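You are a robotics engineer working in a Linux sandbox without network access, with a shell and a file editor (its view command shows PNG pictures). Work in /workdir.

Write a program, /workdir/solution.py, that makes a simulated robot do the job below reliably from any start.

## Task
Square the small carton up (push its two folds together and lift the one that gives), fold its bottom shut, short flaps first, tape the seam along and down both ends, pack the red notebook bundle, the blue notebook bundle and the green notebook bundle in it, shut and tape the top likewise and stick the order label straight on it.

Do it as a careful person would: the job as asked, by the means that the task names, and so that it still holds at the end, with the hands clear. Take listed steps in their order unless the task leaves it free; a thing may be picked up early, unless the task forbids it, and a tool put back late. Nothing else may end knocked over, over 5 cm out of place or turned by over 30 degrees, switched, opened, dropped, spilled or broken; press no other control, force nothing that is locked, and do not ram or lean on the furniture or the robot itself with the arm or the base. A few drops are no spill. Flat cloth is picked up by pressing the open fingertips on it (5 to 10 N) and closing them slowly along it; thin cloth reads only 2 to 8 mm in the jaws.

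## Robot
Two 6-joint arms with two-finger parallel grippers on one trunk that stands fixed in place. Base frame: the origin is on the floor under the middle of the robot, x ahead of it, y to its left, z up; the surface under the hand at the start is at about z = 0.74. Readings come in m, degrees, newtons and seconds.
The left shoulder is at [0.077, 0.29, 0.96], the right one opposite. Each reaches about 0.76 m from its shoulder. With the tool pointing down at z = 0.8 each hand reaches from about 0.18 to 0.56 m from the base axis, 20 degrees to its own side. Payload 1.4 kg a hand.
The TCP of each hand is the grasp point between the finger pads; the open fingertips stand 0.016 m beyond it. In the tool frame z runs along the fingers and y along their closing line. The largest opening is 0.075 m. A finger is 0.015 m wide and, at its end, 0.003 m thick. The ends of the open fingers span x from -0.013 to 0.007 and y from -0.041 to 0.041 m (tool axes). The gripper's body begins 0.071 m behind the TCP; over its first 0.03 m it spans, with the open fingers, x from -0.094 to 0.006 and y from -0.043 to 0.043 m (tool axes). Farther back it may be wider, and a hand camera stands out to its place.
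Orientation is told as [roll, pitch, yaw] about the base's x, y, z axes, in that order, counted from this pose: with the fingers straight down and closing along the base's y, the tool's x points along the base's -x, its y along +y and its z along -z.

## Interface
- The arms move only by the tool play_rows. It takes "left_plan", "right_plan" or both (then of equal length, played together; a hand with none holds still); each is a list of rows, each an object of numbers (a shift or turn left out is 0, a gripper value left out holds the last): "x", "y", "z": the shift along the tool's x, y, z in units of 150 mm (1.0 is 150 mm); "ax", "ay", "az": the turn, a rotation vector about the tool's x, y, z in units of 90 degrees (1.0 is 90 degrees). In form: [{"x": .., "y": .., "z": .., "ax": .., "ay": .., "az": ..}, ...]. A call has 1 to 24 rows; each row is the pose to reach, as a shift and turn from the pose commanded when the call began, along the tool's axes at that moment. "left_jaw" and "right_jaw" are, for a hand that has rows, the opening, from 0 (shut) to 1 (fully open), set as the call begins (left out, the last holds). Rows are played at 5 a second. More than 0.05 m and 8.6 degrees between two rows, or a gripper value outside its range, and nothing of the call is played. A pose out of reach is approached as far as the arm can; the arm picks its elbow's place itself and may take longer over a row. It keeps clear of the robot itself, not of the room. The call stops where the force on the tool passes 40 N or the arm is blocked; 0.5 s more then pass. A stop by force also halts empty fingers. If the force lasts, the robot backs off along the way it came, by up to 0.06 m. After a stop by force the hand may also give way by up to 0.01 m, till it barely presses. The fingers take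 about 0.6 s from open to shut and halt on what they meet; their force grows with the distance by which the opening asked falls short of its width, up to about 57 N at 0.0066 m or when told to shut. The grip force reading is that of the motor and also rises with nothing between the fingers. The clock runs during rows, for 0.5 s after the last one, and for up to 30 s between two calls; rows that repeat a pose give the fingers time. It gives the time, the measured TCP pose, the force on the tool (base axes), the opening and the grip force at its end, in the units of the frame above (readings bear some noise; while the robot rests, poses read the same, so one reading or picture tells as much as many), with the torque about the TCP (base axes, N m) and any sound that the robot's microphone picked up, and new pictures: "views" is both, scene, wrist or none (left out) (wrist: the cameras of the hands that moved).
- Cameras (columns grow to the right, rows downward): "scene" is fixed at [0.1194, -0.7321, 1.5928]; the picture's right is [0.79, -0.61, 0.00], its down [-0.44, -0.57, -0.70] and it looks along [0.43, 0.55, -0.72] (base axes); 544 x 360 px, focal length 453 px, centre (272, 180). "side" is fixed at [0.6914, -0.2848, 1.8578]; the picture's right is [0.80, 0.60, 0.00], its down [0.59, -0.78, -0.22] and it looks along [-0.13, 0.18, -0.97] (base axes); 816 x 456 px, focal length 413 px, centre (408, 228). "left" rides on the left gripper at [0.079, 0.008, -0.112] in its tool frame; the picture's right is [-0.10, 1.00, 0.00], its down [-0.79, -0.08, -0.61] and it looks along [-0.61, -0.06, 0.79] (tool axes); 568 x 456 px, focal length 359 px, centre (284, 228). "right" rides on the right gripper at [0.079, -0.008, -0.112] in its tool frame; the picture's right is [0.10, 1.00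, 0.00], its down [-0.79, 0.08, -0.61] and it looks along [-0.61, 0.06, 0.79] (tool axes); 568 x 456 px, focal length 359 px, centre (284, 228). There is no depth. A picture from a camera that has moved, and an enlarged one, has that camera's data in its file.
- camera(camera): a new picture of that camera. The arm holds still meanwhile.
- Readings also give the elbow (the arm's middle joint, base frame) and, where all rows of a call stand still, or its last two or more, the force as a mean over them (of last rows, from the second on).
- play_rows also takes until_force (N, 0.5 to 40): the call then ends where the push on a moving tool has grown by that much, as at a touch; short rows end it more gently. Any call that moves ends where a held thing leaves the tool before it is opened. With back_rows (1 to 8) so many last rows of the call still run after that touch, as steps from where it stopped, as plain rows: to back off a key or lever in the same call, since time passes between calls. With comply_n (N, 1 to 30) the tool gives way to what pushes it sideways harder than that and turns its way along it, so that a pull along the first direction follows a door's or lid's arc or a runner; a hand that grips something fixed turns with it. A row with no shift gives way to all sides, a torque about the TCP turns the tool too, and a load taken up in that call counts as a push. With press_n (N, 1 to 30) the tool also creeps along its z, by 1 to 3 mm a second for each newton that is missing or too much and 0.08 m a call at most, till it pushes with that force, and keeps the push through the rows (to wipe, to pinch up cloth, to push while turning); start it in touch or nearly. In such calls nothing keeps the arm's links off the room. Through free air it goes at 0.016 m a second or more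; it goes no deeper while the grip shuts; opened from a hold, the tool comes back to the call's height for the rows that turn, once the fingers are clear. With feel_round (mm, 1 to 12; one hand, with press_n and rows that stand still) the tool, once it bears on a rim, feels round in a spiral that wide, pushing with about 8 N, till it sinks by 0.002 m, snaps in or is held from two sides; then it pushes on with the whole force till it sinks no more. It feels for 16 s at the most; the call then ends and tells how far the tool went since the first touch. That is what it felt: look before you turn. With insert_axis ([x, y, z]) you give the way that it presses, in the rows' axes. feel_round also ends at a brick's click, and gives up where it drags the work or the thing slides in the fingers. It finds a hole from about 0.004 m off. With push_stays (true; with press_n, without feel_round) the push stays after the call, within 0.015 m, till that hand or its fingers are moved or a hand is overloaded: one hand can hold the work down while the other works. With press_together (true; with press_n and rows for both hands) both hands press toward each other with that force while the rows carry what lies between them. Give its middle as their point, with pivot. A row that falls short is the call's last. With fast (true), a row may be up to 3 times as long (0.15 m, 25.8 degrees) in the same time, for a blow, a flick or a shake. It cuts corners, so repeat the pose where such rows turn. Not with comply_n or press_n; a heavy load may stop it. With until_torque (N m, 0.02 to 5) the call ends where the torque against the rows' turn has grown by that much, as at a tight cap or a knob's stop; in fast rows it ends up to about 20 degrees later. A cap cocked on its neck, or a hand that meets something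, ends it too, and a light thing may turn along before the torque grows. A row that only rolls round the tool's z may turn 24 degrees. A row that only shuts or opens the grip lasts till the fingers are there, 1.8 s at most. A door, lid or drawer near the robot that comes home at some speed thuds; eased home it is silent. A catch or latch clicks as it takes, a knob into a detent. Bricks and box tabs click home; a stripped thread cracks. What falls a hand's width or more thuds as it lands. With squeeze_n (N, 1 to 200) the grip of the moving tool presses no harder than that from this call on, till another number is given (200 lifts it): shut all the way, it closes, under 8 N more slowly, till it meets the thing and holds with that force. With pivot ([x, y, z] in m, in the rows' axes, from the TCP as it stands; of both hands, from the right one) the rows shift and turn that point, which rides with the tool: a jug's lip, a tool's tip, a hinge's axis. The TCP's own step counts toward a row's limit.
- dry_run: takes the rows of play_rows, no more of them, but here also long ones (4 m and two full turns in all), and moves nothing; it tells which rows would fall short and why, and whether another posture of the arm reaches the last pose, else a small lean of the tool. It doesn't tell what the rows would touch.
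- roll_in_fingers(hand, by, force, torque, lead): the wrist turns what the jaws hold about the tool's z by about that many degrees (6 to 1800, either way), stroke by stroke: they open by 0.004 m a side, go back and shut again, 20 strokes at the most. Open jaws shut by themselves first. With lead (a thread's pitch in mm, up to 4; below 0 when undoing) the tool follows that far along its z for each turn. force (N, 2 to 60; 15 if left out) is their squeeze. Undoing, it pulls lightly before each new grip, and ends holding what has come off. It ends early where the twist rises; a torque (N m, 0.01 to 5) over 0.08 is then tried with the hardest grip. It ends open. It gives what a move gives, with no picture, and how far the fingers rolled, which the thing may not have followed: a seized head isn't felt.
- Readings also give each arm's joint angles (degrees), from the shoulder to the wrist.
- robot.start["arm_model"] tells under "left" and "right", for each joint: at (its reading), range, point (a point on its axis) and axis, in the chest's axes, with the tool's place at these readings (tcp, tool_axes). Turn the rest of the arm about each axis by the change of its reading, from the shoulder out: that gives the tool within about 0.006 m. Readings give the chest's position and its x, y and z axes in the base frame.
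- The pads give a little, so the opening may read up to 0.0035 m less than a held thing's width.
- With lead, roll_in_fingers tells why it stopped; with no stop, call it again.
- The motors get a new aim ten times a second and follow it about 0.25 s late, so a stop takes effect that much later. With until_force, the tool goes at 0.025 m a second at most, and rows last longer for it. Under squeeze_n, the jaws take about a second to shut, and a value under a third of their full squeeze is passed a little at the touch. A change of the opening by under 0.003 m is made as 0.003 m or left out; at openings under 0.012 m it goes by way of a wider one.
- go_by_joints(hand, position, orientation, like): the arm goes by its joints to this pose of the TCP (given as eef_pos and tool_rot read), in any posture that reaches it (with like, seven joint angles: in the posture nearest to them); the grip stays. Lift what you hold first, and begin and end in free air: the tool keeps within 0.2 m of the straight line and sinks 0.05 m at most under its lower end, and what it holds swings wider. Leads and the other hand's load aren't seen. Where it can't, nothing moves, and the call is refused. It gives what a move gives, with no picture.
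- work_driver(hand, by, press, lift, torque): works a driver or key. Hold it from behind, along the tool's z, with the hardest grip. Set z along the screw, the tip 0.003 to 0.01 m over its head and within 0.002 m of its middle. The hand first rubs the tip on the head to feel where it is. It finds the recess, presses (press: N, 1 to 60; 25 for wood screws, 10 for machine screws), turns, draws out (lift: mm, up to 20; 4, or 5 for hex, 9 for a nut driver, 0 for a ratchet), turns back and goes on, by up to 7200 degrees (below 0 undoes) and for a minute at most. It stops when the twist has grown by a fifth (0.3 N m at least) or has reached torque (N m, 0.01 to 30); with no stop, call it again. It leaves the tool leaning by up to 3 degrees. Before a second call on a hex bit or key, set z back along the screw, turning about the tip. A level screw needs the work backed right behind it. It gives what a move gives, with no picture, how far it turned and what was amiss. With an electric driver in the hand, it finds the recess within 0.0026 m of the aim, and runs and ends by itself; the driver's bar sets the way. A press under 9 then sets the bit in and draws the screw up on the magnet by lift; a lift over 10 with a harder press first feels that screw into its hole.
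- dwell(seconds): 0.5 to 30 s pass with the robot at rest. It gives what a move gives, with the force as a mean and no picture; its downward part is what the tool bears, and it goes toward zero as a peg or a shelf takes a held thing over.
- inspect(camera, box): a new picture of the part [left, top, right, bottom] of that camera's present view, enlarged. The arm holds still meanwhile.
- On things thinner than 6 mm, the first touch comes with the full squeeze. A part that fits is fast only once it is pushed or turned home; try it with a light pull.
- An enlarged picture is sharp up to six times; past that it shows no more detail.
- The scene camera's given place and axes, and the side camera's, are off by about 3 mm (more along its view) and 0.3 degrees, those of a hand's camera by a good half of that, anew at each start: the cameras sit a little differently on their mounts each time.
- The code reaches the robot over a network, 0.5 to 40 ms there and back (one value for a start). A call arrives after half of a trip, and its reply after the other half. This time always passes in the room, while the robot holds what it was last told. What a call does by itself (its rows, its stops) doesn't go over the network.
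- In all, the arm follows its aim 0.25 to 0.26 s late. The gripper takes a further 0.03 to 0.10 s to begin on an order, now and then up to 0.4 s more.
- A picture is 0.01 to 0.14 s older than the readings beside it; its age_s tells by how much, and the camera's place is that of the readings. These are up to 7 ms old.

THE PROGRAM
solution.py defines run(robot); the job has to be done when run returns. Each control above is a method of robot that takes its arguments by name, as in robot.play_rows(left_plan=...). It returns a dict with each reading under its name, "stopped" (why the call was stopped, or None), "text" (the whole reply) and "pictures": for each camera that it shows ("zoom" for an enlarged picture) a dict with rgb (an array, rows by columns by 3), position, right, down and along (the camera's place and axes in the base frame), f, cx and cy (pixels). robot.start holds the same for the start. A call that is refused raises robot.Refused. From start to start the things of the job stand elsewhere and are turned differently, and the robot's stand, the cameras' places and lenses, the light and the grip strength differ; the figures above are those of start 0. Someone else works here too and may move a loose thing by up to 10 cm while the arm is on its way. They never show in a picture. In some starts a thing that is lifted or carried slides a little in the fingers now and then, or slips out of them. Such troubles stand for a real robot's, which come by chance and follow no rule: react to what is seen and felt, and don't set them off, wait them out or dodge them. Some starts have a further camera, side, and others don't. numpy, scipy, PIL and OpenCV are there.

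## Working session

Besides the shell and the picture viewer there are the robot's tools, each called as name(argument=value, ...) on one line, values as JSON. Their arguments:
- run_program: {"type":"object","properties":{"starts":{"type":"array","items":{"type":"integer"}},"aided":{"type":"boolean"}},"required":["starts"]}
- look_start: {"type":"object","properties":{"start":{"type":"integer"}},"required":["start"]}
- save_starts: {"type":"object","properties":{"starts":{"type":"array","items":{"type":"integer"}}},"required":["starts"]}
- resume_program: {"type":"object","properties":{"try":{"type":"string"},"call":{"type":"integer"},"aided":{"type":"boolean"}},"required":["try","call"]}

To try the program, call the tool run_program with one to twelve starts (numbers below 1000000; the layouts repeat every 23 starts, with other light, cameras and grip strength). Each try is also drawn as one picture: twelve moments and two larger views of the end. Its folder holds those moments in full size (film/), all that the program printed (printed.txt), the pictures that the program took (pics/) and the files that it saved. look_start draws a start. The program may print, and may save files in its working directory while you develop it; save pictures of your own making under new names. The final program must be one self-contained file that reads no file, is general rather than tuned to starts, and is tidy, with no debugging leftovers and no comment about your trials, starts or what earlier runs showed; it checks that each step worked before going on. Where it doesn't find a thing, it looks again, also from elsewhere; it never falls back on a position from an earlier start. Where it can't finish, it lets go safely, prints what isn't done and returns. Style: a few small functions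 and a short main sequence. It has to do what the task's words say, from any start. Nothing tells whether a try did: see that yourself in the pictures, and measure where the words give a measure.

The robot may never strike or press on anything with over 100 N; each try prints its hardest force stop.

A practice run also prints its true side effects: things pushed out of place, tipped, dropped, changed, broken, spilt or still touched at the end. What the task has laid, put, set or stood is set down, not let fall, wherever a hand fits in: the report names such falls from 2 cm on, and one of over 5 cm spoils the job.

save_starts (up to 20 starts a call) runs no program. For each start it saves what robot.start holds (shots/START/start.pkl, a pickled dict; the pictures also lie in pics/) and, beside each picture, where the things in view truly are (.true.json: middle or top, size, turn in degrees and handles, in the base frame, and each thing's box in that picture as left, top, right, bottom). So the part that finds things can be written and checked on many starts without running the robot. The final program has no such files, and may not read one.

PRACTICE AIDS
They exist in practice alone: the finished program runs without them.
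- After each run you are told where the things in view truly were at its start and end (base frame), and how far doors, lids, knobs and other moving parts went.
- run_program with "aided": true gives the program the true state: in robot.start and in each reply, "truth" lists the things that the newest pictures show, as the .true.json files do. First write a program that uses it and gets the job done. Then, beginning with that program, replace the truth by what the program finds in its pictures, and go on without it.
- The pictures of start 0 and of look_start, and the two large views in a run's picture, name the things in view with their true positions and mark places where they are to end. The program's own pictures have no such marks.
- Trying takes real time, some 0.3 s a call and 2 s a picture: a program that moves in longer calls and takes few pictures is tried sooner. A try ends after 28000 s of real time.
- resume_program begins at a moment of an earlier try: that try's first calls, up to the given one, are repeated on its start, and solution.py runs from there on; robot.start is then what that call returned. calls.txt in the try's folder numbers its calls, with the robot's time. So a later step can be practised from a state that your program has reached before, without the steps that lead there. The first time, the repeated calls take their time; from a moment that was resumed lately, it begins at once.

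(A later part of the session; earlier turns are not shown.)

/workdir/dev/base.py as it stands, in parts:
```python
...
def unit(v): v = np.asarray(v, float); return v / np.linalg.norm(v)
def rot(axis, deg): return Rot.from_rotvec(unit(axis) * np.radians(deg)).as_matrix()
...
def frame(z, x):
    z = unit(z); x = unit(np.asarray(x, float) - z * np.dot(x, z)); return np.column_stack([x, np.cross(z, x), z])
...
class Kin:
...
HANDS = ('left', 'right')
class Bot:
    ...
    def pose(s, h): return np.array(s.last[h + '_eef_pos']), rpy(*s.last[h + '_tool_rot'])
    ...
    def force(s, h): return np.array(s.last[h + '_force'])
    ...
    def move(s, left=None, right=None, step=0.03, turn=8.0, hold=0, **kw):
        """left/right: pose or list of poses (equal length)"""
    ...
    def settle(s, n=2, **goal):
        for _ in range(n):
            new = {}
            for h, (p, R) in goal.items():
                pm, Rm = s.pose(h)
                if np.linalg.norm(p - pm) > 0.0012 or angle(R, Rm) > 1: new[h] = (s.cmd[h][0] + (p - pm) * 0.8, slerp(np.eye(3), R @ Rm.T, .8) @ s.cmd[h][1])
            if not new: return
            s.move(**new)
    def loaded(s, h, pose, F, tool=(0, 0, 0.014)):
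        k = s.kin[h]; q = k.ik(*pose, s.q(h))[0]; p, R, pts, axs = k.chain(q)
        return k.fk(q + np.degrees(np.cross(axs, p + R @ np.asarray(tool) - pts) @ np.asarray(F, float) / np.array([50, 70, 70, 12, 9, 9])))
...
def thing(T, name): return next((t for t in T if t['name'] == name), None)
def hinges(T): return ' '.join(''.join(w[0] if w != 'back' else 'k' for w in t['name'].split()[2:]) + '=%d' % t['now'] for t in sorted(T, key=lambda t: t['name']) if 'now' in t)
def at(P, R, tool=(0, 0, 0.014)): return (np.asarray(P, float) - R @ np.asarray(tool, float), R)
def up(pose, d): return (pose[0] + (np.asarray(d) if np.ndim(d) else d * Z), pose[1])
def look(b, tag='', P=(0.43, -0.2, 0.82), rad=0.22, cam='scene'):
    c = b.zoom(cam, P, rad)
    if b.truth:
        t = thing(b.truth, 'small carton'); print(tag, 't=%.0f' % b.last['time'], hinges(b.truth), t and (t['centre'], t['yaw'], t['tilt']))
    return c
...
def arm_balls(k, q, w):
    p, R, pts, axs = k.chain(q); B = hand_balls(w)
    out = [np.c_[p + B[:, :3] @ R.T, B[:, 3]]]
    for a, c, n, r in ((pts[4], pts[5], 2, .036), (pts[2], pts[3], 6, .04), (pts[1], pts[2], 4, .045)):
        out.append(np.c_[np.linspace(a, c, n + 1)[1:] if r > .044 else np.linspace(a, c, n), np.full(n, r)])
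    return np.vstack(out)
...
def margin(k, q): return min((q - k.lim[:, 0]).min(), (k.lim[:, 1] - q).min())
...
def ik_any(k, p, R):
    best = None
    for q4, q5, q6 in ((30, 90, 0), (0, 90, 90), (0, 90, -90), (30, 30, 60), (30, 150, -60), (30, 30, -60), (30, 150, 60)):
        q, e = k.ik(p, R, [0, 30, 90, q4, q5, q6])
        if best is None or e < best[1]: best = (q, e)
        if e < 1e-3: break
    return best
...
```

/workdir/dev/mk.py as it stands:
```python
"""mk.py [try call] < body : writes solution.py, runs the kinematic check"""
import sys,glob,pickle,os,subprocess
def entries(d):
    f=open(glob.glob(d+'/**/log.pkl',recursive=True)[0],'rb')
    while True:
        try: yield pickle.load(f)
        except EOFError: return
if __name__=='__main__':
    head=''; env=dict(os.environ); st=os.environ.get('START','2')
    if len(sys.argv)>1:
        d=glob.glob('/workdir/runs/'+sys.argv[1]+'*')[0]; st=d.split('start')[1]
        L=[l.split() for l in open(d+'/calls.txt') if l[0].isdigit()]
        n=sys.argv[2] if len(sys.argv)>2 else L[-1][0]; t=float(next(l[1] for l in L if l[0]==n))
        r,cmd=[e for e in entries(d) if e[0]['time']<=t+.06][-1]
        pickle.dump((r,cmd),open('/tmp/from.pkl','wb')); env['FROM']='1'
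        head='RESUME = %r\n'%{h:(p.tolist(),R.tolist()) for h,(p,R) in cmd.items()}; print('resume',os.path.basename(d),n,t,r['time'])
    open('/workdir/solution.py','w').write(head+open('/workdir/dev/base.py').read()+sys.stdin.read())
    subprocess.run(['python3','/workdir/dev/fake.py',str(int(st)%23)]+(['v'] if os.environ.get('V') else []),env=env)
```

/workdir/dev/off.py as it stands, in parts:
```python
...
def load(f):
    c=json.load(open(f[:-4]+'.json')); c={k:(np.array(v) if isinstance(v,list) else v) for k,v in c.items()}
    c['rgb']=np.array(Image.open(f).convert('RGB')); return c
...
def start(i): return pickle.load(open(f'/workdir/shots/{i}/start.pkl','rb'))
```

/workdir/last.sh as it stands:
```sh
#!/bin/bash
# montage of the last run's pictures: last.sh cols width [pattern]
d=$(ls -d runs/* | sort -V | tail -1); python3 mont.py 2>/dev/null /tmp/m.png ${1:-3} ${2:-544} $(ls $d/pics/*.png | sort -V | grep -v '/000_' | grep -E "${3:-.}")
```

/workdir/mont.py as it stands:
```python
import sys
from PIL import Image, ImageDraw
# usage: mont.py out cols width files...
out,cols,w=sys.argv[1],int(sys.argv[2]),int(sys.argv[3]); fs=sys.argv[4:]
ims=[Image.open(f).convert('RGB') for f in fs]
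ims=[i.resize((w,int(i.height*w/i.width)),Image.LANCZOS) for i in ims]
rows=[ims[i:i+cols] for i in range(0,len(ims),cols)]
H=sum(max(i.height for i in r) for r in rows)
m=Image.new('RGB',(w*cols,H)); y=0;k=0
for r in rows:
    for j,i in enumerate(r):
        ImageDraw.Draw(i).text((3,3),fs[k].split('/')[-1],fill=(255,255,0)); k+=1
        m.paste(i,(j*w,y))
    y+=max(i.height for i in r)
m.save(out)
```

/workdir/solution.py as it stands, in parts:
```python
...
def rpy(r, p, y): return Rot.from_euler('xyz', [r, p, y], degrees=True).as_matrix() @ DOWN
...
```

View /tmp/m.png

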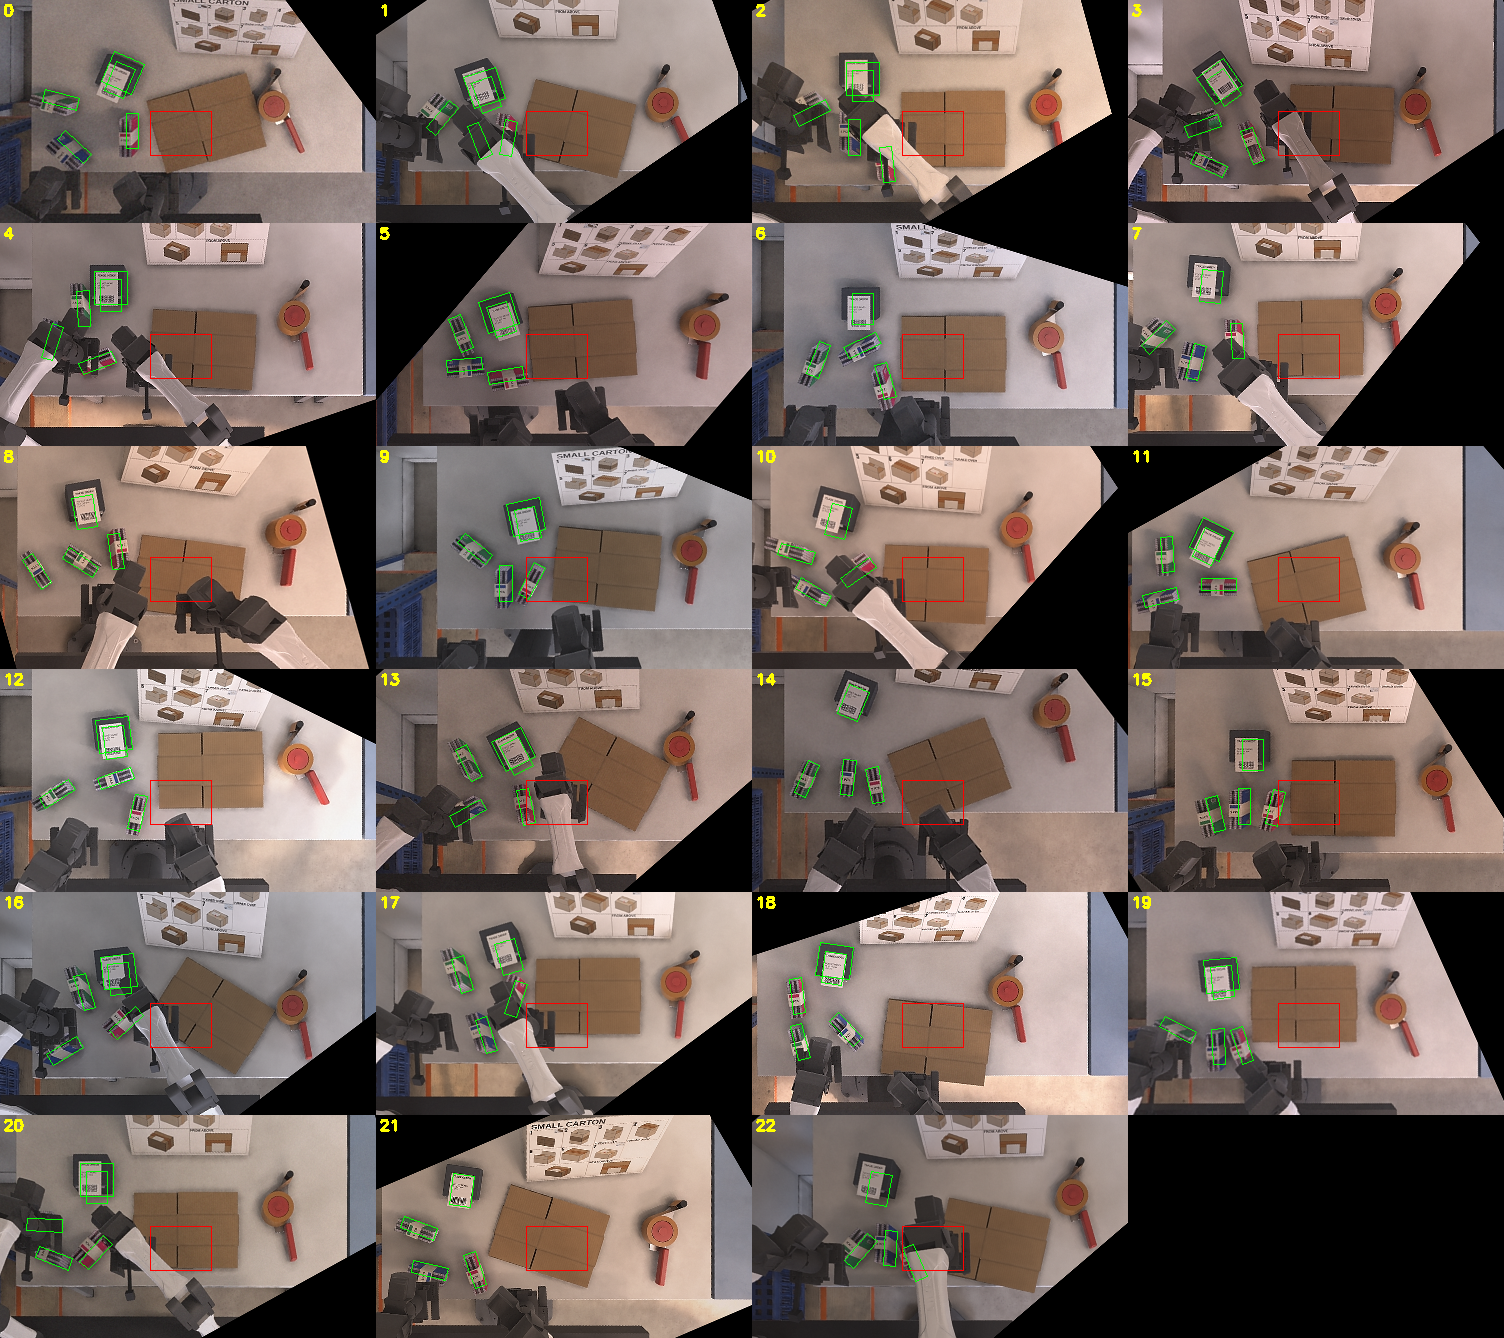

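```bash
cd /workdir
python3 - <<'E'
import sys; sys.path.insert(0,'dev')
from off import *
S=start(2); K={h:Kin(S,h) for h in HANDS}
for t in (45,60,75,88):
  for cam in (1,-1):
    for h,s in (('left',1),('right',-1)):
        out=''
        for th in range(-180,180,15):
            z=np.array([0,-s*np.sin(np.radians(t)),-np.cos(np.radians(t))]); R=rot(Y,th)@frame(z,cam*Z)
            p,R=at((.45,-.17+s*.11,.88),R); q,e=ik_any(K[h],p,R)
            B=arm_balls(K[h],q,.06); low=(B[:,2]-B[:,3]).min()-.88
            out+='  . ' if e>1e-3 or margin(K[h],q)<4 else '%3d '%(-low*100)
        print(t,'%2d'%cam,h[0],out)
print('       ',''.join('%4d'%t for t in range(-180,180,15)))
E
```

```text
45  1 l   .   .   .   .   .   .   .   4   4   4   .   .   .   .   .   .   .   .   .   .   .   .   .   . 
45  1 r   .   .   .   .   .   .   .   4   4   4   3   2   1   .   .   .   .   .   .   .   .   .   .   . 
45 -1 l   .   .   .   .   .   .   .   3   3   2   1   0   0   0   .   .   .   .   .   .   .   .   .   . 
45 -1 r   .   .   .   .   .   .   .   3   2   2   1   0   0   .   .   .   .   .   .   .   .   .   .   . 
60  1 l   .   .   .   .   .   .   .   5   6   .   .   .   .   .   .   .   .   .   .   .   .   .   .   . 
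60  1 r   .   .   .   .   .   .   .   5   6   6   5   5   4   .   .   .   .   .   .   .   .   .   .   . 
60 -1 l   .   .   .   .   .   .   .   3   3   2   2   2   2   2   2   2   .   .   .   .   .   .   .   . 
60 -1 r   .   .   .   .   .   .   .   .   .   .   .   .   .   .   .   .   .   .   .   .   .   .   .   . 
75  1 l   .   .   .   .   .   .   4   6   7   .   .   .   .   .   .   .   .   .   4   .   .   .   .   . 
75  1 r   .   .   .   .   .   .   .   .   .   .   .   .   .   .   .   .   .   .   .   .   .   .   .   . 
75 -1 l   .   .   .   .   .   .   .   4   4   5   6   6   6   6   6   5   4   4   4   .   .   .   .   . 
75 -1 r   .   .   .   .   .   .   .   .   .   .   .   .   .   .   .   .   .   .   .   .   .   .   .   . 
88  1 l  11  10   9   8   6   4   4   6   .   .   .   .   .   .   .   .   .   6   4   4   6   8   9  10 
88  1 r   .   .   .   .   .   .   .   .   .   .   .   .   .   .   .   .   .   .   .   .   .   .   .   . 
88 -1 l   .   .   .   .   .   .   .   4   6   7   9   9  10   9   9   7   6   4   4   7   .   .   .   . 
88 -1 r   .   .   .   .   .   .   .   .   .   .   .   .   .   .   .   .   .   .   .   .   .   .   .   . 
        -180-165-150-135-120-105 -90 -75 -60 -45 -30 -15   0  15  30  45  60  75  90 105 120 135 150 165
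```

```bash
cd /workdir; sed -n '/^def run/,$p' runs/014_start2/solution.py; cat runs/014_start2/printed.txt | cut -c1-170; python3 - <<'E'
import sys; sys.path.insert(0,'dev')
from off import *
T=[t for f in glob.glob(f'shots/21/pics/*side.true.json') for t in json.load(open(f))['things']]
print([(t['name'],t['centre'],t['yaw']) for t in T if 'yaw' in t and 'centre' in t])
S=start(2); K={h:Kin(S,h) for h in HANDS}
for psi in (70,90):
 Q=rot(Z,psi-90)
 for t in (35,45):
  for rho in (-40,0,40):
    for h,s in (('left',1),('right',-1)):
        out=''
        for th in range(-100,40,10):
            R=Q@rot(Y,th)@rpy(-s*t,0,0)@rot(Z,s*rho)
            p,R=at(np.array((.45,-.17,.88))+s*.11*Q[:,1],R); q,e=ik_any(K[h],p,R)
            B=arm_balls(K[h],q,0); low=(B[:,2]-B[:,3]).min()-.88
            out+='  . ' if e>1e-3 or margin(K[h],q)<4 else '%3d '%(-low*100)
        print(psi,t,'%3d'%rho,h[0],out)
print('          ',''.join('%4d'%t for t in range(-100,40,10)))
E
```

```text
def run(robot):
    b=Bot(robot)
    RL=rpy(-40,0,0); RR=rpy(45,-25,0)
    L=at([0.435,-0.029,0.74],RL); R=at([0.435,-0.435,0.74],RR)
    b.move(left=up(L,0.12),right=up(R,0.07),left_jaw=0,right_jaw=0)
    b.move(left=up(L,0.02),right=up(R,0.02))
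    b.move(left=up(L,-0.012),right=up(R,-0.008),step=0.01)
    z0=b.pose('right')[0][2]-R[0][2]+0.74; Lm=b.pose('left'); Lc=b.cmd['left']
    look(b,cam='side')
    dz=0.004
    g=at([0.435,-0.428,z0+dz],RR); b.move(right=g,step=0.01); b.settle(3,right=g)
    b.move(right=up(b.cmd['right'],[0,0.026,0]),step=0.005); Rm=b.pose('right'); print('dz',Rm[0][2]-g[0][2]+dz,Rm[0])
    for F,l in ((5,0),(5,0.025),(8,0.025),(12,0.025),(16,0.025),(20,0.025)):
        b.move(left=b.loaded('left',Lm,[0,-F,-3]),right=b.loaded('right',up(Rm,l),[0,F,0.5]),step=0.006,turn=3); b.state('F%d'%F,['right']); print(hinges(b.last['truth']))
        if thing(b.last['truth'],'small carton left wall')['now']>5: break
    else: return
    look(b)
    hy=-0.255+0.008
    def arc(a,r): return at([0.435,hy-r*np.cos(np.radians(a)),z0+r*np.sin(np.radians(a))],RR)
    b.move(left=[Lc]*3,right=[arc(a,0.14) for a in (30,35,40)],step=0.01); look(b,'40')
    b.move(right=[arc(a,0.14) for a in range(45,96,5)]); b.state('95'); look(b,'95')
    b.move(right=[arc(a,0.14) for a in range(90,29,-5)]); look(b,'30',cam='side')
 t=6 kw=178 fbf=0 ftf=0 lbf=0 ltf=0 lw=2 rbf=0 rtf=0 rw=2 ([0.435, -0.145, 0.742], -90.0, 0)
dz 0.003600000000000044 [ 0.4332 -0.4206  0.7628]
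F5 r p [ 0.434 -0.419  0.762] err [  4. -28.  -8.] 6.2d F [ 2. -9. -1.] q [-33.  56.  84.  50.  42. -48.] w 0.0
kbf=0 kw=178 ftf=0 lbf=0 ltf=0 lw=2 rbf=0 rtf=0 rw=2
F5 r p [ 0.435 -0.418  0.78 ] err [  4. -27. -15.] 6.2d F [ 0. -6. -3.] q [-33.  53.  84.  53.  42. -48.] w 0.0
kbf=0 kw=178 ftf=0 lbf=0 ltf=0 lw=2 rbf=0 rtf=0 rw=2
F8 r p [ 0.436 -0.417  0.783] err [  8. -42. -17.] 9.8d F [ 1. -9. -1.] q [-32.  53.  84.  53.  42. -48.] w 0.0
kbf=0 kw=178 ftf=0 lbf=0 ltf=0 lw=2 rbf=0 rtf=0 rw=2
F12 r p [ 0.439 -0.415  0.785] err [ 14. -61. -21.] 14.6d F [ -3. -13.  -1.] q [-32.  53.  83.  53.  41. -48.] w 0.0
kbf=0 kw=178 ftf=0 lbf=0 ltf=0 lw=2 rbf=0 rtf=0 rw=2
F16 r p [ 0.444 -0.415  0.787] err [ 23. -81. -26.] 20.3d F [  1. -20.  -1.] q [-32.  52.  83.  52.  41. -48.] w 0.0
kbf=0 kw=169 fbf=0 lbf=0 ltf=0 lw=10 rbf=0 rtf=0 rw=10
 t=17 kbf=0 kw=169 fbf=0 lbf=0 ltf=0 lw=10 rbf=0 rtf=0 rw=10 ([0.439, -0.141, 0.742], -88.0, 0)
40 t=20 kbf=0 kw=167 fbf=0 ftf=0 lbf=0 ltf=0 lw=12 rbf=0 rtf=0 rw=12 ([0.441, -0.133, 0.756], -88.0, 7)
95 l p [ 0.432 -0.017  0.75 ] err [-3.  3. 11.] 1.3d F [-3.  3.  4.] q [26. 58. 83. 19. 54. 33.] w 0.0
95 r p [ 0.441 -0.245  0.918] err [10. -1. 19.] 3.7d F [ 4. -5.  7.] q [-10.  21. 106.  35.  39. -13.] w 0.0
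95 t=23 kbf=0 kw=85 fbf=0 ftf=0 lbf=0 ltf=0 lw=94 rbf=0 rtf=0 rw=94 ([0.443, -0.132, 0.743], -87.0, 1)
30 t=26 kbf=0 kw=142 fbf=0 ftf=0 lbf=0 ltf=0 lw=37 rbf=0 rtf=0 rw=37 ([0.439, -0.132, 0.742], -89.0, 0)
[('small carton', [0.492, -0.042, 0.742], -108.0), ('notebook bundle', [0.342, 0.143, 0.786], -71.0), ('notebook bundle', [0.341, 0.307, 0.786], 167.0), ('notebook bundle', [0.492, 0.345, 0.786], -21.0), ('order label', [0.628, 0.191, 0.815], -98.0)]
70 35 -40 l   .   8   6   3   0   0   0   0   0   .   .   .   .   . 
70 35 -40 r   .   .   .   3   0   0   0   0   0   0   0   0   0   1 
70 35   0 l   .  10   8   6   3   1   0   0   0   .   .   .   .   . 
70 35   0 r   .   .   .   6   3   1   0   0   0   0   0   0   0   . 
70 35  40 l   .   8   7   5   3   1   0   0   0   .   .   .   .   . 
70 35  40 r   .   .   .   5   3   1   0   0   0   0   0   0   0   . 
70 45 -40 l   .   8   6   3   0   0   0   0   0   0   .   .   .   . 
70 45 -40 r   .   .   .   3   0   0   0   0   0   0   0   0   1   2 
70 45   0 l   .  10   8   6   4   2   0   0   0   .   .   .   .   . 
70 45   0 r   .   .   .   6   4   2   0   0   0   0   0   0   0   1 
70 45  40 l   .   8   7   6   4   3   1   0   0   .   .   .   .   . 
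70 45  40 r   .   .   .   6   4   3   1   0   0   0   0   0   0   0 
90 35 -40 l   .   .   6   3   0   0   0   0   0   0   0   0   0   . 
90 35 -40 r   .   .   6   3   0   0   0   0   0   0   0   .   .   . 
90 35   0 l   .  10   8   6   3   1   0   0   0   0   0   0   .   . 
90 35   0 r   .   .   8   6   3   1   0   0   0   0   0   .   .   . 
90 35  40 l   .   .   7   5   3   1   0   0   0   0   0   0   .   . 
90 35  40 r   .   .   7   5   3   1   0   0   0   0   0   .   .   . 
90 45 -40 l   .   .   6   3   0   0   0   0   0   0   0   0   1   2 
90 45 -40 r   .   .   6   3   0   0   0   0   0   0   0   .   .   . 
90 45   0 l   .  10   8   6   4   2   0   0   0   0   0   0   0   . 
90 45   0 r   .   .   8   6   4   2   0   0   0   0   0   .   .   . 
90 45  40 l   .   .   7   6   4   3   1   0   0   0   0   0   0   . 
90 45  40 r   .   .   7   6   4   3   1   0   0   0   0   .   .   . 
           -100 -90 -80 -70 -60 -50 -40 -30 -20 -10   0  10  20  30
```

```bash
cd /workdir; cat >> dev/base.py <<'E'
TIP = np.array([0, 0, 0.014])
def tip(b, h): p, R = b.pose(h); return p + R @ TIP
def span(b): return np.linalg.norm(tip(b, 'left') - tip(b, 'right'))
def now(b, tag=''):
    T = b.last.get('truth') or []; t = thing(T, 'small carton'); print(tag, hinges(T), t and (t['centre'], t['yaw'], t['tilt']), 'FL', b.force('left').round(), 'FR', b.force('right').round())
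def squeeze(b, A, C, RL, RR, F, down=0):
    d = unit(C - A); return b.loaded('left', at(A, RL), F * d - down * Z), b.loaded('right', at(C, RR), -F * d - down * Z)
def both(b, pairs, **kw): return b.move(left=[p[0] for p in pairs], right=[p[1] for p in pairs], **kw)
E
START=21 python3 dev/mk.py <<'E'
def run(robot):
    b = Bot(robot); t = thing(b.truth, 'small carton'); Q = rot(Z, t['yaw'] + 90); u = Q[:, 1]; c = np.array([*t['centre'][:2], .74])
    RL = Q @ rpy(-42, -10, 0); RR = Q @ rpy(45, -20, 0)
    L = at(c + .122 * u, RL); R = at(c - .29 * u, RR)
    b.move(left=up(L, 0.14), right=up(R, 0.12), left_jaw=0, right_jaw=0)
    b.move(left=up(L, 0.02), right=up(R, 0.02))
    b.move(left=up(L, -0.010), right=up(R, -0.010), step=0.01)
    zl, zr = tip(b, 'left')[2], tip(b, 'right')[2]; print(zl, zr)
    look(b, P=c - .08 * u, cam='side')
    g = at(c - .283 * u + (zr - .74 + .004) * Z, RR); b.move(right=g, step=0.01); b.settle(3, right=g)
    b.move(right=up(b.cmd['right'], .034 * u), step=0.005); A, C = tip(b, 'left'), tip(b, 'right')
    both(b, [squeeze(b, A, C, RL, RR, 7)], step=.006, turn=3); D0 = span(b); A, C = tip(b, 'left'), tip(b, 'right'); print('D0', D0, A, C)
    for F in (9, 14, 18, 21, 24):
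        both(b, [squeeze(b, A, C + .04 * Z + .002 * u, RL, RR, F)], step=.006, turn=3); now(b, 'F%d %.4f' % (F, span(b) - D0))
        if span(b) < D0 - .015: break
    def tube(c, Q, phi, lift, F, tl=52):
        u = Q[:, 1]; A = c + .113 * u + (zl - .74 + lift) * Z; d = -u * (.22 + .16 * np.cos(np.radians(phi))) + Z * .16 * np.sin(np.radians(phi))
        return squeeze(b, A, A + d + unit(d) * (D0 - .38), Q @ rpy(-tl, -10, 0), Q @ rpy(45, -20, 0), F)
    def phi(): return np.degrees(np.arccos(np.clip(((span(b) - D0 + .38) ** 2 - .074) / .0704, -1, 1)))
    both(b, [tube(c, Q, 45, 0, 11, 45), tube(c, Q, 65, .012, 9)], step=.01, turn=3); now(b, '65 %.0f' % phi()); look(b, P=c)
    c = np.array([.45, -.17, .74]); Q = np.eye(3)
    both(b, [tube(c, Q, 85, .012, 8)], step=.015, turn=3); now(b, '85 %.0f' % phi())
    both(b, [tube(c, Q, a, .0, 8) for a in (100, 112)], step=.01, turn=3); now(b, '112 %.0f' % phi()); look(b, P=c)
    for a, F in ((100, 4), (92, 1), (86, 0)): both(b, [tube(c, Q, a, .0, F)], step=.01, turn=3); now(b, '%d %.0f' % (a, phi()))
    b.move(left=up(b.cmd['left'], (0, .03, .03)), right=up(b.cmd['right'], (0, -.03, .03)), step=.01); look(b, P=c); look(b, P=c, cam='side')
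E
```

```text
FAKE FAIL unreachable left [0.5309 0.0835 0.8902] [-42. -10. -18.] q=[13. 69. 26. 78. 47. -6.] e=0.010 [(189, 'b.move(left=up(L, 0.14), right=up(R, 0.12), left_jaw=0, right_jaw=0)'), (97, "if e > 0.002: raise RuntimeError('unreachable %s %s %s q=%s e=%.3f' % ")]
```

run_program(starts=[21], aided=true)

```text
start 21: the program crashed; ended at 0 s after 0 calls; force stops 0; side effects: none; picture: runs/024_start21/film.png
truly, at the start (base frame, m): small carton middle [0.492, -0.042, 0.742], turned -108.0 degrees; notebook bundle middle [0.342, 0.143, 0.786], turned -71.0 degrees; small carton inside top [0.445, -0.027, 0.823], turned -108.0 degrees; notebook bundle middle [0.341, 0.307, 0.786], turned 167.0 degrees; notebook bundle middle [0.492, 0.345, 0.786], turned -21.0 degrees; order label middle [0.628, 0.191, 0.815], turned -98.0 degrees; small carton front bottom flap middle [0.4, -0.013, 0.742], turned to 0.0 degrees (shut 90.0, open 0.0); small carton left bottom flap middle [0.413, 0.015, 0.748], turned to 0.0 degrees (shut 90.0, open 0.0); small carton back bottom flap middle [0.352, -0.165, 0.751], turned to 0.0 degrees (shut 90.0, open 0.0); small carton right bottom flap middle [0.346, -0.195, 0.745], turned to -0.0 degrees (shut 90.0, open 0.0); small carton left wall middle [0.501, -0.013, 0.748], turned to 2.0 degrees (shut 90.0, open 0.0); small carton back wall middle [0.444, -0.194, 0.751], turned to 178.0 degrees (shut 90.0, open 0.0); small carton right wall middle [0.434, -0.223, 0.745], turned to 2.0 degrees (shut 90.0, open 0.0); small carton left top flap middle [0.589, -0.041, 0.748], turned to 0.0 degrees (shut 90.0, open 0.0); small carton front top flap middle [0.584, -0.071, 0.742], turned to 0.0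 degrees (shut 90.0, open 0.0); small carton back top flap middle [0.535, -0.224, 0.751], turned to 0.0 degrees (shut 90.0, open 0.0)
truly, at the end (base frame, m): small carton middle [0.492, -0.042, 0.742], turned -108.0 degrees; notebook bundle middle [0.342, 0.143, 0.786], turned -71.0 degrees; small carton inside top [0.445, -0.027, 0.823], turned -108.0 degrees; notebook bundle middle [0.341, 0.307, 0.786], turned 167.0 degrees; notebook bundle middle [0.492, 0.345, 0.786], turned -21.0 degrees; order label middle [0.628, 0.191, 0.815], turned -98.0 degrees; small carton front bottom flap middle [0.4, -0.013, 0.742], turned to 0.0 degrees (shut 90.0, open 0.0); small carton left bottom flap middle [0.413, 0.015, 0.748], turned to 0.0 degrees (shut 90.0, open 0.0); small carton back bottom flap middle [0.352, -0.165, 0.751], turned to 0.0 degrees (shut 90.0, open 0.0); small carton right bottom flap middle [0.346, -0.195, 0.745], turned to -0.0 degrees (shut 90.0, open 0.0); small carton left wall middle [0.501, -0.013, 0.748], turned to 2.0 degrees (shut 90.0, open 0.0); small carton back wall middle [0.444, -0.194, 0.751], turned to 178.0 degrees (shut 90.0, open 0.0); small carton right wall middle [0.434, -0.223, 0.745], turned to 2.0 degrees (shut 90.0, open 0.0); small carton left top flap middle [0.589, -0.041, 0.748], turned to 0.0 degrees (shut 90.0, open 0.0); small carton front top flap middle [0.584, -0.071, 0.742], turned to 0.0 degrees (shut 90.0, open 0.0); small carton back top flap middle [0.535, -0.224, 0.751], turned to 0.0 degrees (shut 90.0, open 0.0)
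truly, parts that move: small carton front bottom flap turns from 90 (shut) to 0 (open) degrees: 0 at the start, 0 to 0 on the way, 0 at the end; small carton left bottom flap turns from 90 (shut) to 0 (open) degrees: 0 at the start, 0 to 0 on the way, 0 at the end; small carton back bottom flap turns from 90 (shut) to 0 (open) degrees: 0 at the start, 0 to 0 on the way, 0 at the end; small carton right bottom flap turns from 90 (shut) to 0 (open) degrees: -0 at the start, -0 to -0 on the way, -0 at the end; small carton left wall turns from 90 (shut) to 0 (open) degrees: 2 at the start, 2 to 2 on the way, 2 at the end; small carton back wall turns from 90 (shut) to 0 (open) degrees: 178 at the start, 178 to 178 on the way, 178 at the end; small carton right wall turns from 90 (shut) to 0 (open) degrees: 2 at the start, 2 to 2 on the way, 2 at the end; small carton left top flap turns from 90 (shut) to 0 (open) degrees: 0 at the start, 0 to 0 on the way, 0 at the end
Traceback (most recent call last):
  File "solution.py", line 189, in run
    b.move(left=up(L, 0.14), right=up(R, 0.12), left_jaw=0, right_jaw=0)
    ~~~~~~^^^^^^^^^^^^^^^^^^^^^^^^^^^^^^^^^^^^^^^^^^^^^^^^^^^^^^^^^^^^^^
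  File "solution.py", line 97, in move
    if e > 0.002: raise RuntimeError('unreachable %s %s %s q=%s e=%.3f' % (h, w[0], to_rpy(w[1]).round(), q.round(), e))
                  ^^^^^^^^^^^^^^^^^^^^^^^^^^^^^^^^^^^^^^^^^^^^^^^^^^^^^^^^^^^^^^^^^^^^^^^^^^^^^^^^^^^^^^^^^^^^^^^^^^^^^^
RuntimeError: unreachable left [0.5309 0.0835 0.8902] [-42. -10. -18.] q=[13. 69. 26. 78. 47. -6.] e=0.010
```

```bash
cd /workdir; ./last.sh 3 420 'zoom|side'
```

```text
(no output)
```

View /tmp/m.png

```bash
cd /workdir; sed -n '/^def run/,$p' solution.py > /tmp/sq.py; sed -i 's/rpy(-42, -10, 0)/rpy(-42, 0, 30)/; s/rpy(45, -20, 0)/rpy(45, 0, -20)/g; s/rpy(-tl, -10, 0)/rpy(-tl, 0, 10 - np.degrees(Q[1, 0]))/; s/up(L, 0.14)/up(L, 0.11)/' /tmp/sq.py; START=21 python3 dev/mk.py < /tmp/sq.py
```

```text
fake ok
```

run_program(starts=[21], aided=true)

```text
start 21: the program ran to its end; ended at 29 s after 20 calls; force stops 0; side effects: none; picture: runs/025_start21/film.png
truly, at the start (base frame, m): small carton middle [0.492, -0.042, 0.742], turned -108.0 degrees; notebook bundle middle [0.342, 0.143, 0.786], turned -71.0 degrees; small carton inside top [0.445, -0.027, 0.823], turned -108.0 degrees; notebook bundle middle [0.341, 0.307, 0.786], turned 167.0 degrees; notebook bundle middle [0.492, 0.345, 0.786], turned -21.0 degrees; order label middle [0.628, 0.191, 0.815], turned -98.0 degrees; small carton front bottom flap middle [0.4, -0.013, 0.742], turned to 0.0 degrees (shut 90.0, open 0.0); small carton left bottom flap middle [0.413, 0.015, 0.748], turned to 0.0 degrees (shut 90.0, open 0.0); small carton back bottom flap middle [0.352, -0.165, 0.751], turned to 0.0 degrees (shut 90.0, open 0.0); small carton right bottom flap middle [0.346, -0.195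, 0.745], turned to -0.0 degrees (shut 90.0, open 0.0); small carton left wall middle [0.501, -0.013, 0.748], turned to 2.0 degrees (shut 90.0, open 0.0); small carton back wall middle [0.444, -0.194, 0.751], turned to 178.0 degrees (shut 90.0, open 0.0); small carton right wall middle [0.434, -0.223, 0.745], turned to 2.0 degrees (shut 90.0, open 0.0); small carton left top flap middle [0.589, -0.041, 0.748], turned to 0.0 degrees (shut 90.0, open 0.0); small carton front top flap middle [0.584, -0.071, 0.742], turned to 0.0 degrees (shut 90.0, open 0.0); small carton back top flap middle [0.535, -0.224, 0.751], turned to 0.0 degrees (shut 90.0, open 0.0)
truly, at the end (base frame, m): small carton middle [0.509, 0.0, 0.742], turned -110.0 degrees; notebook bundle middle [0.342, 0.143, 0.786], turned -71.0 degrees; small carton inside top [0.462, 0.017, 0.823], turned -110.0 degrees; notebook bundle middle [0.341, 0.307, 0.786], turned 167.0 degrees; notebook bundle middle [0.492, 0.345, 0.786], turned -21.0 degrees; order label middle [0.628, 0.191, 0.815], turned -98.0 degrees; small carton front bottom flap middle [0.418, 0.033, 0.742], turned to 0.0 degrees (shut 90.0, open 0.0); small carton left bottom flap middle [0.432, 0.06, 0.748], turned to 0.0 degrees (shut 90.0, open 0.0); small carton left wall middle [0.519, 0.028, 0.748], turned to 2.0 degrees (shut 90.0, open 0.0); small carton back bottom flap middle [0.364, -0.118, 0.751], turned to 0.0 degrees (shut 90.0, open 0.0); small carton back wall middle [0.455, -0.15, 0.751], turned to 178.0 degrees (shut 90.0, open 0.0); small carton front top flap middle [0.6, -0.032, 0.742], turned to 0.0 degrees (shut 90.0, open 0.0); small carton left top flap middle [0.606, -0.003, 0.748], turned to 0.0 degrees (shut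 90.0, open 0.0); small carton right bottom flap middle [0.358, -0.148, 0.745], turned to -0.0 degrees (shut 90.0, open 0.0); small carton right wall middle [0.445, -0.179, 0.745], turned to 2.0 degrees (shut 90.0, open 0.0); small carton back top flap middle [0.546, -0.183, 0.751], turned to 0.0 degrees (shut 90.0, open 0.0)
truly, parts that move: small carton front bottom flap turns from 90 (shut) to 0 (open) degrees: 0 at the start, 0 to 0 on the way, 0 at the end; small carton left bottom flap turns from 90 (shut) to 0 (open) degrees: 0 at the start, 0 to 0 on the way, 0 at the end; small carton back bottom flap turns from 90 (shut) to 0 (open) degrees: 0 at the start, 0 to 0 on the way, 0 at the end; small carton right bottom flap turns from 90 (shut) to 0 (open) degrees: -0 at the start, -0 to -0 on the way, -0 at the end; small carton left wall turns from 90 (shut) to 0 (open) degrees: 2 at the start, 2 to 2 on the way, 2 at the end; small carton back wall turns from 90 (shut) to 0 (open) degrees: 178 at the start, 178 to 178 on the way, 178 at the end; small carton right wall turns from 90 (shut) to 0 (open) degrees: 2 at the start, 2 to 2 on the way, 2 at the end; small carton left top flap turns from 90 (shut) to 0 (open) degrees: 0 at the start, 0 to 0 on the way, 0 at the end
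0.787175730788754 0.7447455616652862
 t=6 kbf=0 ktf=0 kw=178 lbf=0 ltf=0 lw=2 rbf=0 rtf=0 rw=2 ([0.492, -0.042, 0.742], -108.0, 0)
D0 0.30347486856948575 [0.5094 0.0322 0.7945] [ 0.4142 -0.254   0.7612]
F9 -0.0946 kbf=0 kw=178 fbf=0 ftf=0 lbf=0 ltf=0 lw=2 rbf=0 rtf=0 rw=2 ([0.509, 0.0, 0.742], -110.0, 0) FL [ 6. -1. -2.] FR [ 2. -2. -3.]
65 106 kbf=0 ktf=0 kw=178 fbf=0 ftf=0 lbf=0 ltf=0 lw=2 rbf=0 rw=2 ([0.509, 0.0, 0.742], -110.0, 0) FL [ 5. -1. -1.] FR [-4. -1. -2.]
 t=19 kbf=0 ktf=0 kw=178 fbf=0 ftf=0 lbf=0 ltf=0 lw=2 rbf=0 rw=2 ([0.509, 0.0, 0.742], -110.0, 0)
85 118 kbf=0 ktf=0 kw=178 fbf=0 ftf=0 lbf=0 lw=2 rbf=0 rtf=0 rw=2 ([0.509, 0.0, 0.742], -110.0, 0) FL [ 7. -2. -2.] FR [-7.  3.  0.]
112 143 kbf=0 ktf=0 kw=178 fbf=0 ftf=0 lbf=0 lw=2 rbf=0 rtf=0 rw=2 ([0.509, 0.0, 0.742], -110.0, 0) FL [0. 1. 0.] FR [ 0. -0.  3.]
 t=24 kbf=0 ktf=0 kw=178 fbf=0 ftf=0 lbf=0 lw=2 rbf=0 rtf=0 rw=2 ([0.509, 0.0, 0.742], -110.0, 0)
100 122 kbf=0 ktf=0 kw=178 fbf=0 ftf=0 lbf=0 lw=2 rbf=0 rtf=0 rw=2 ([0.509, 0.0, 0.742], -110.0, 0) FL [ 1. -1.  2.] FR [-1.  2. -2.]
92 102 kbf=0 ktf=0 kw=178 fbf=0 ftf=0 lbf=0 ltf=0 lw=2 rbf=0 rw=2 ([0.509, 0.0, 0.742], -110.0, 0) FL [ 0. -1.  0.] FR [-2.  2. -2.]
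86 92 kbf=0 ktf=0 kw=178 fbf=0 ftf=0 lbf=0 ltf=0 lw=2 rbf=0 rw=2 ([0.509, 0.0, 0.742], -110.0, 0) FL [ 4. -1.  0.] FR [-5.  2. -1.]
 t=29 kbf=0 ktf=0 kw=178 fbf=0 ftf=0 lbf=0 ltf=0 lw=2 rbf=0 rw=2 ([0.509, 0.0, 0.742], -110.0, 0)
 t=29 kbf=0 ktf=0 kw=178 fbf=0 ftf=0 lbf=0 ltf=0 lw=2 rbf=0 rw=2 ([0.509, 0.0, 0.742], -110.0, 0)
```

```bash
cd /workdir; ./last.sh 3 420 'zoom|side'
```

```text
(no output)
```

View /tmp/m.png

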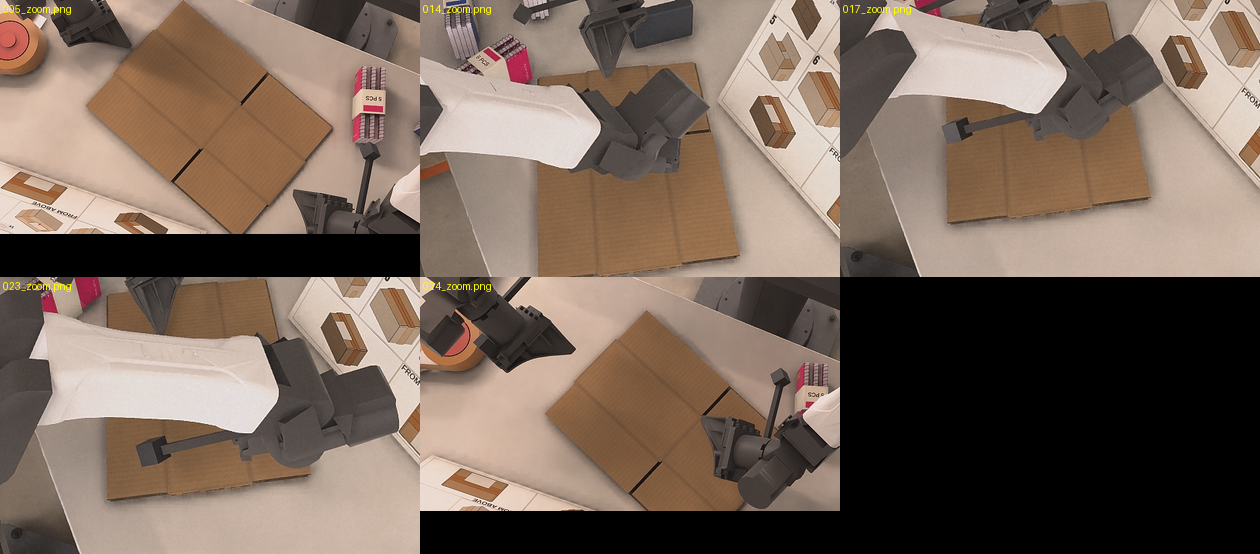

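```bash
cd /workdir; sed -i 's/rpy(-42, 0, 30)/rpy(-40, 0, 0)/; s/10 - np.degrees(Q\[1, 0\])/0/; s/c = np.array(\[.45, -.17, .74\])/c = np.array([.43, -.22, .74])/; s/tube(c, Q, 45, 0, 11, 45), tube(c, Q, 65, .012, 9)/tube(c, Q, 45, 0, 11, 40), tube(c, Q, 65, .012, 9, 40)/' /tmp/sq.py; python3 dev/mk.py < /tmp/sq.py
```

```text
fake ok
```

run_program(starts=[2], aided=true)

```text
start 2: the program ran to its end; ended at 29 s after 22 calls; force stops 0; side effects: bundle red is still touched; picture: runs/026_start2/film.png
truly, at the start (base frame, m): small carton middle [0.435, -0.145, 0.742], turned -90.0 degrees; notebook bundle middle [0.307, 0.012, 0.786], turned 97.0 degrees; small carton inside top [0.385, -0.145, 0.823], turned -90.0 degrees; notebook bundle middle [0.405, 0.132, 0.786], turned -90.0 degrees; notebook bundle middle [0.492, 0.283, 0.786], turned 27.0 degrees; order label middle [0.59, 0.1, 0.815], turned -90.0 degrees; small carton left bottom flap middle [0.343, -0.115, 0.748], turned to 0.0 degrees (shut 90.0, open 0.0); small carton front bottom flap middle [0.339, -0.145, 0.742], turned to 0.0 degrees (shut 90.0, open 0.0); small carton left wall middle [0.435, -0.115, 0.748], turned to 2.0 degrees (shut 90.0, open 0.0); small carton back bottom flap middle [0.339, -0.305, 0.751], turned to 0.0 degrees (shut 90.0, open 0.0); small carton left top flap middle [0.527, -0.115, 0.748], turned to 0.0 degrees (shut 90.0, open 0.0); small carton right bottom flap middle [0.343, -0.335, 0.745], turned to -0.0 degrees (shut 90.0, open 0.0); small carton back wall middle [0.435, -0.305, 0.751], turned to 178.0 degrees (shut 90.0, open 0.0); small carton front top flap middle [0.531, -0.145, 0.742], turned to 0.0 degrees (shut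 90.0, open 0.0); label feeder middle [0.616, 0.1, 0.777], turned -90.0 degrees; small carton right wall middle [0.435, -0.335, 0.745], turned to 2.0 degrees (shut 90.0, open 0.0)
truly, at the end (base frame, m): small carton middle [0.435, -0.145, 0.742], turned -90.0 degrees; notebook bundle middle [0.296, 0.043, 0.786], turned 119.0 degrees; small carton inside top [0.385, -0.145, 0.823], turned -90.0 degrees; notebook bundle middle [0.405, 0.132, 0.786], turned -90.0 degrees; notebook bundle middle [0.492, 0.283, 0.786], turned 27.0 degrees; order label middle [0.59, 0.1, 0.815], turned -90.0 degrees; small carton left wall middle [0.435, -0.115, 0.748], turned to 2.0 degrees (shut 90.0, open 0.0); small carton left bottom flap middle [0.342, -0.115, 0.748], turned to 0.0 degrees (shut 90.0, open 0.0); small carton left top flap middle [0.527, -0.115, 0.748], turned to 0.0 degrees (shut 90.0, open 0.0); small carton front bottom flap middle [0.339, -0.145, 0.742], turned to 0.0 degrees (shut 90.0, open 0.0); small carton front top flap middle [0.531, -0.145, 0.742], turned to 0.0 degrees (shut 90.0, open 0.0); small carton back wall middle [0.435, -0.305, 0.751], turned to 178.0 degrees (shut 90.0, open 0.0); small carton right wall middle [0.435, -0.335, 0.745], turned to 2.0 degrees (shut 90.0, open 0.0); small carton back bottom flap middle [0.339, -0.305, 0.751], turned to 0.0 degrees (shut 90.0, open 0.0); small carton right bottom flap middle [0.343, -0.335, 0.745], turned to -0.0 degrees (shut 90.0, open 0.0); small carton back top flap middle [0.531, -0.305, 0.751], turned to 0.0 degrees (shut 90.0, open 0.0)
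truly, parts that move: small carton left bottom flap turns from 90 (shut) to 0 (open) degrees: 0 at the start, 0 to 0 on the way, 0 at the end; small carton front bottom flap turns from 90 (shut) to 0 (open) degrees: 0 at the start, 0 to 0 on the way, 0 at the end; small carton left wall turns from 90 (shut) to 0 (open) degrees: 2 at the start, 2 to 2 on the way, 2 at the end; small carton back bottom flap turns from 90 (shut) to 0 (open) degrees: 0 at the start, 0 to 0 on the way, 0 at the end; small carton left top flap turns from 90 (shut) to 0 (open) degrees: 0 at the start, 0 to 0 on the way, 0 at the end; small carton right bottom flap turns from 90 (shut) to 0 (open) degrees: -0 at the start, -0 to -0 on the way, -0 at the end; small carton back wall turns from 90 (shut) to 0 (open) degrees: 178 at the start, 178 to 178 on the way, 178 at the end; small carton front top flap turns from 90 (shut) to 0 (open) degrees: 0 at the start, 0 to 0 on the way, 0 at the end
0.7388446204263136 0.7683135139945844
 t=6 kw=178 fbf=0 ftf=0 lbf=0 ltf=0 lw=2 rbf=0 rtf=0 rw=2 ([0.435, -0.145, 0.742], -90.0, 0)
D0 0.3066188284811013 [ 0.425  -0.0566  0.7551] [ 0.4266 -0.3622  0.7798]
F9 -0.0810 kbf=0 ktf=0 kw=178 fbf=0 lbf=0 ltf=0 lw=2 rbf=0 rtf=0 rw=2 ([0.435, -0.145, 0.742], -90.0, 0) FL [ 1.  0. -2.] FR [ 4. -3. -2.]
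65 107 kbf=0 ktf=0 kw=178 fbf=0 ftf=0 lbf=0 ltf=0 lw=2 rbf=0 rw=2 ([0.435, -0.145, 0.742], -90.0, 0) FL [-1. -0. -3.] FR [ 4. -3. -1.]
 t=19 kbf=0 ktf=0 kw=178 fbf=0 ftf=0 lbf=0 ltf=0 lw=2 rbf=0 rw=2 ([0.435, -0.145, 0.742], -90.0, 0)
85 120 kbf=0 ktf=0 kw=178 fbf=0 ftf=0 lbf=0 ltf=0 lw=2 rbf=0 rw=2 ([0.435, -0.145, 0.742], -90.0, 0) FL [-5.  5.  4.] FR [-3.  2. -1.]
112 143 kbf=0 ktf=0 kw=178 fbf=0 ftf=0 lbf=0 ltf=0 lw=2 rbf=0 rw=2 ([0.435, -0.145, 0.742], -90.0, 0) FL [-4.  3.  2.] FR [ 3. -1. -1.]
 t=23 kbf=0 ktf=0 kw=178 fbf=0 ftf=0 lbf=0 ltf=0 lw=2 rbf=0 rw=2 ([0.435, -0.145, 0.742], -90.0, 0)
100 125 kbf=0 ktf=0 kw=178 fbf=0 ftf=0 lbf=0 ltf=0 lw=2 rbf=0 rw=2 ([0.435, -0.145, 0.742], -90.0, 0) FL [ 1. -2.  1.] FR [-1.  2. -3.]
92 110 kbf=0 ktf=0 kw=178 fbf=0 ftf=0 lbf=0 ltf=0 lw=2 rbf=0 rw=2 ([0.435, -0.145, 0.742], -90.0, 0) FL [ 1. -3.  4.] FR [-3.  3. -1.]
86 100 kbf=0 ktf=0 kw=178 fbf=0 ftf=0 lbf=0 ltf=0 lw=2 rbf=0 rw=2 ([0.435, -0.145, 0.742], -90.0, 0) FL [-2. -1.  7.] FR [-4.  3.  0.]
 t=28 kbf=0 ktf=0 kw=178 fbf=0 ftf=0 lbf=0 ltf=0 lw=2 rbf=0 rw=2 ([0.435, -0.145, 0.742], -90.0, 0)
 t=28 kbf=0 ktf=0 kw=178 fbf=0 ftf=0 lbf=0 ltf=0 lw=2 rbf=0 rw=2 ([0.435, -0.145, 0.742], -90.0, 0)
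```

```bash
cd /workdir; ./last.sh 3 420 'zoom|side'
```

```text
(no output)
```

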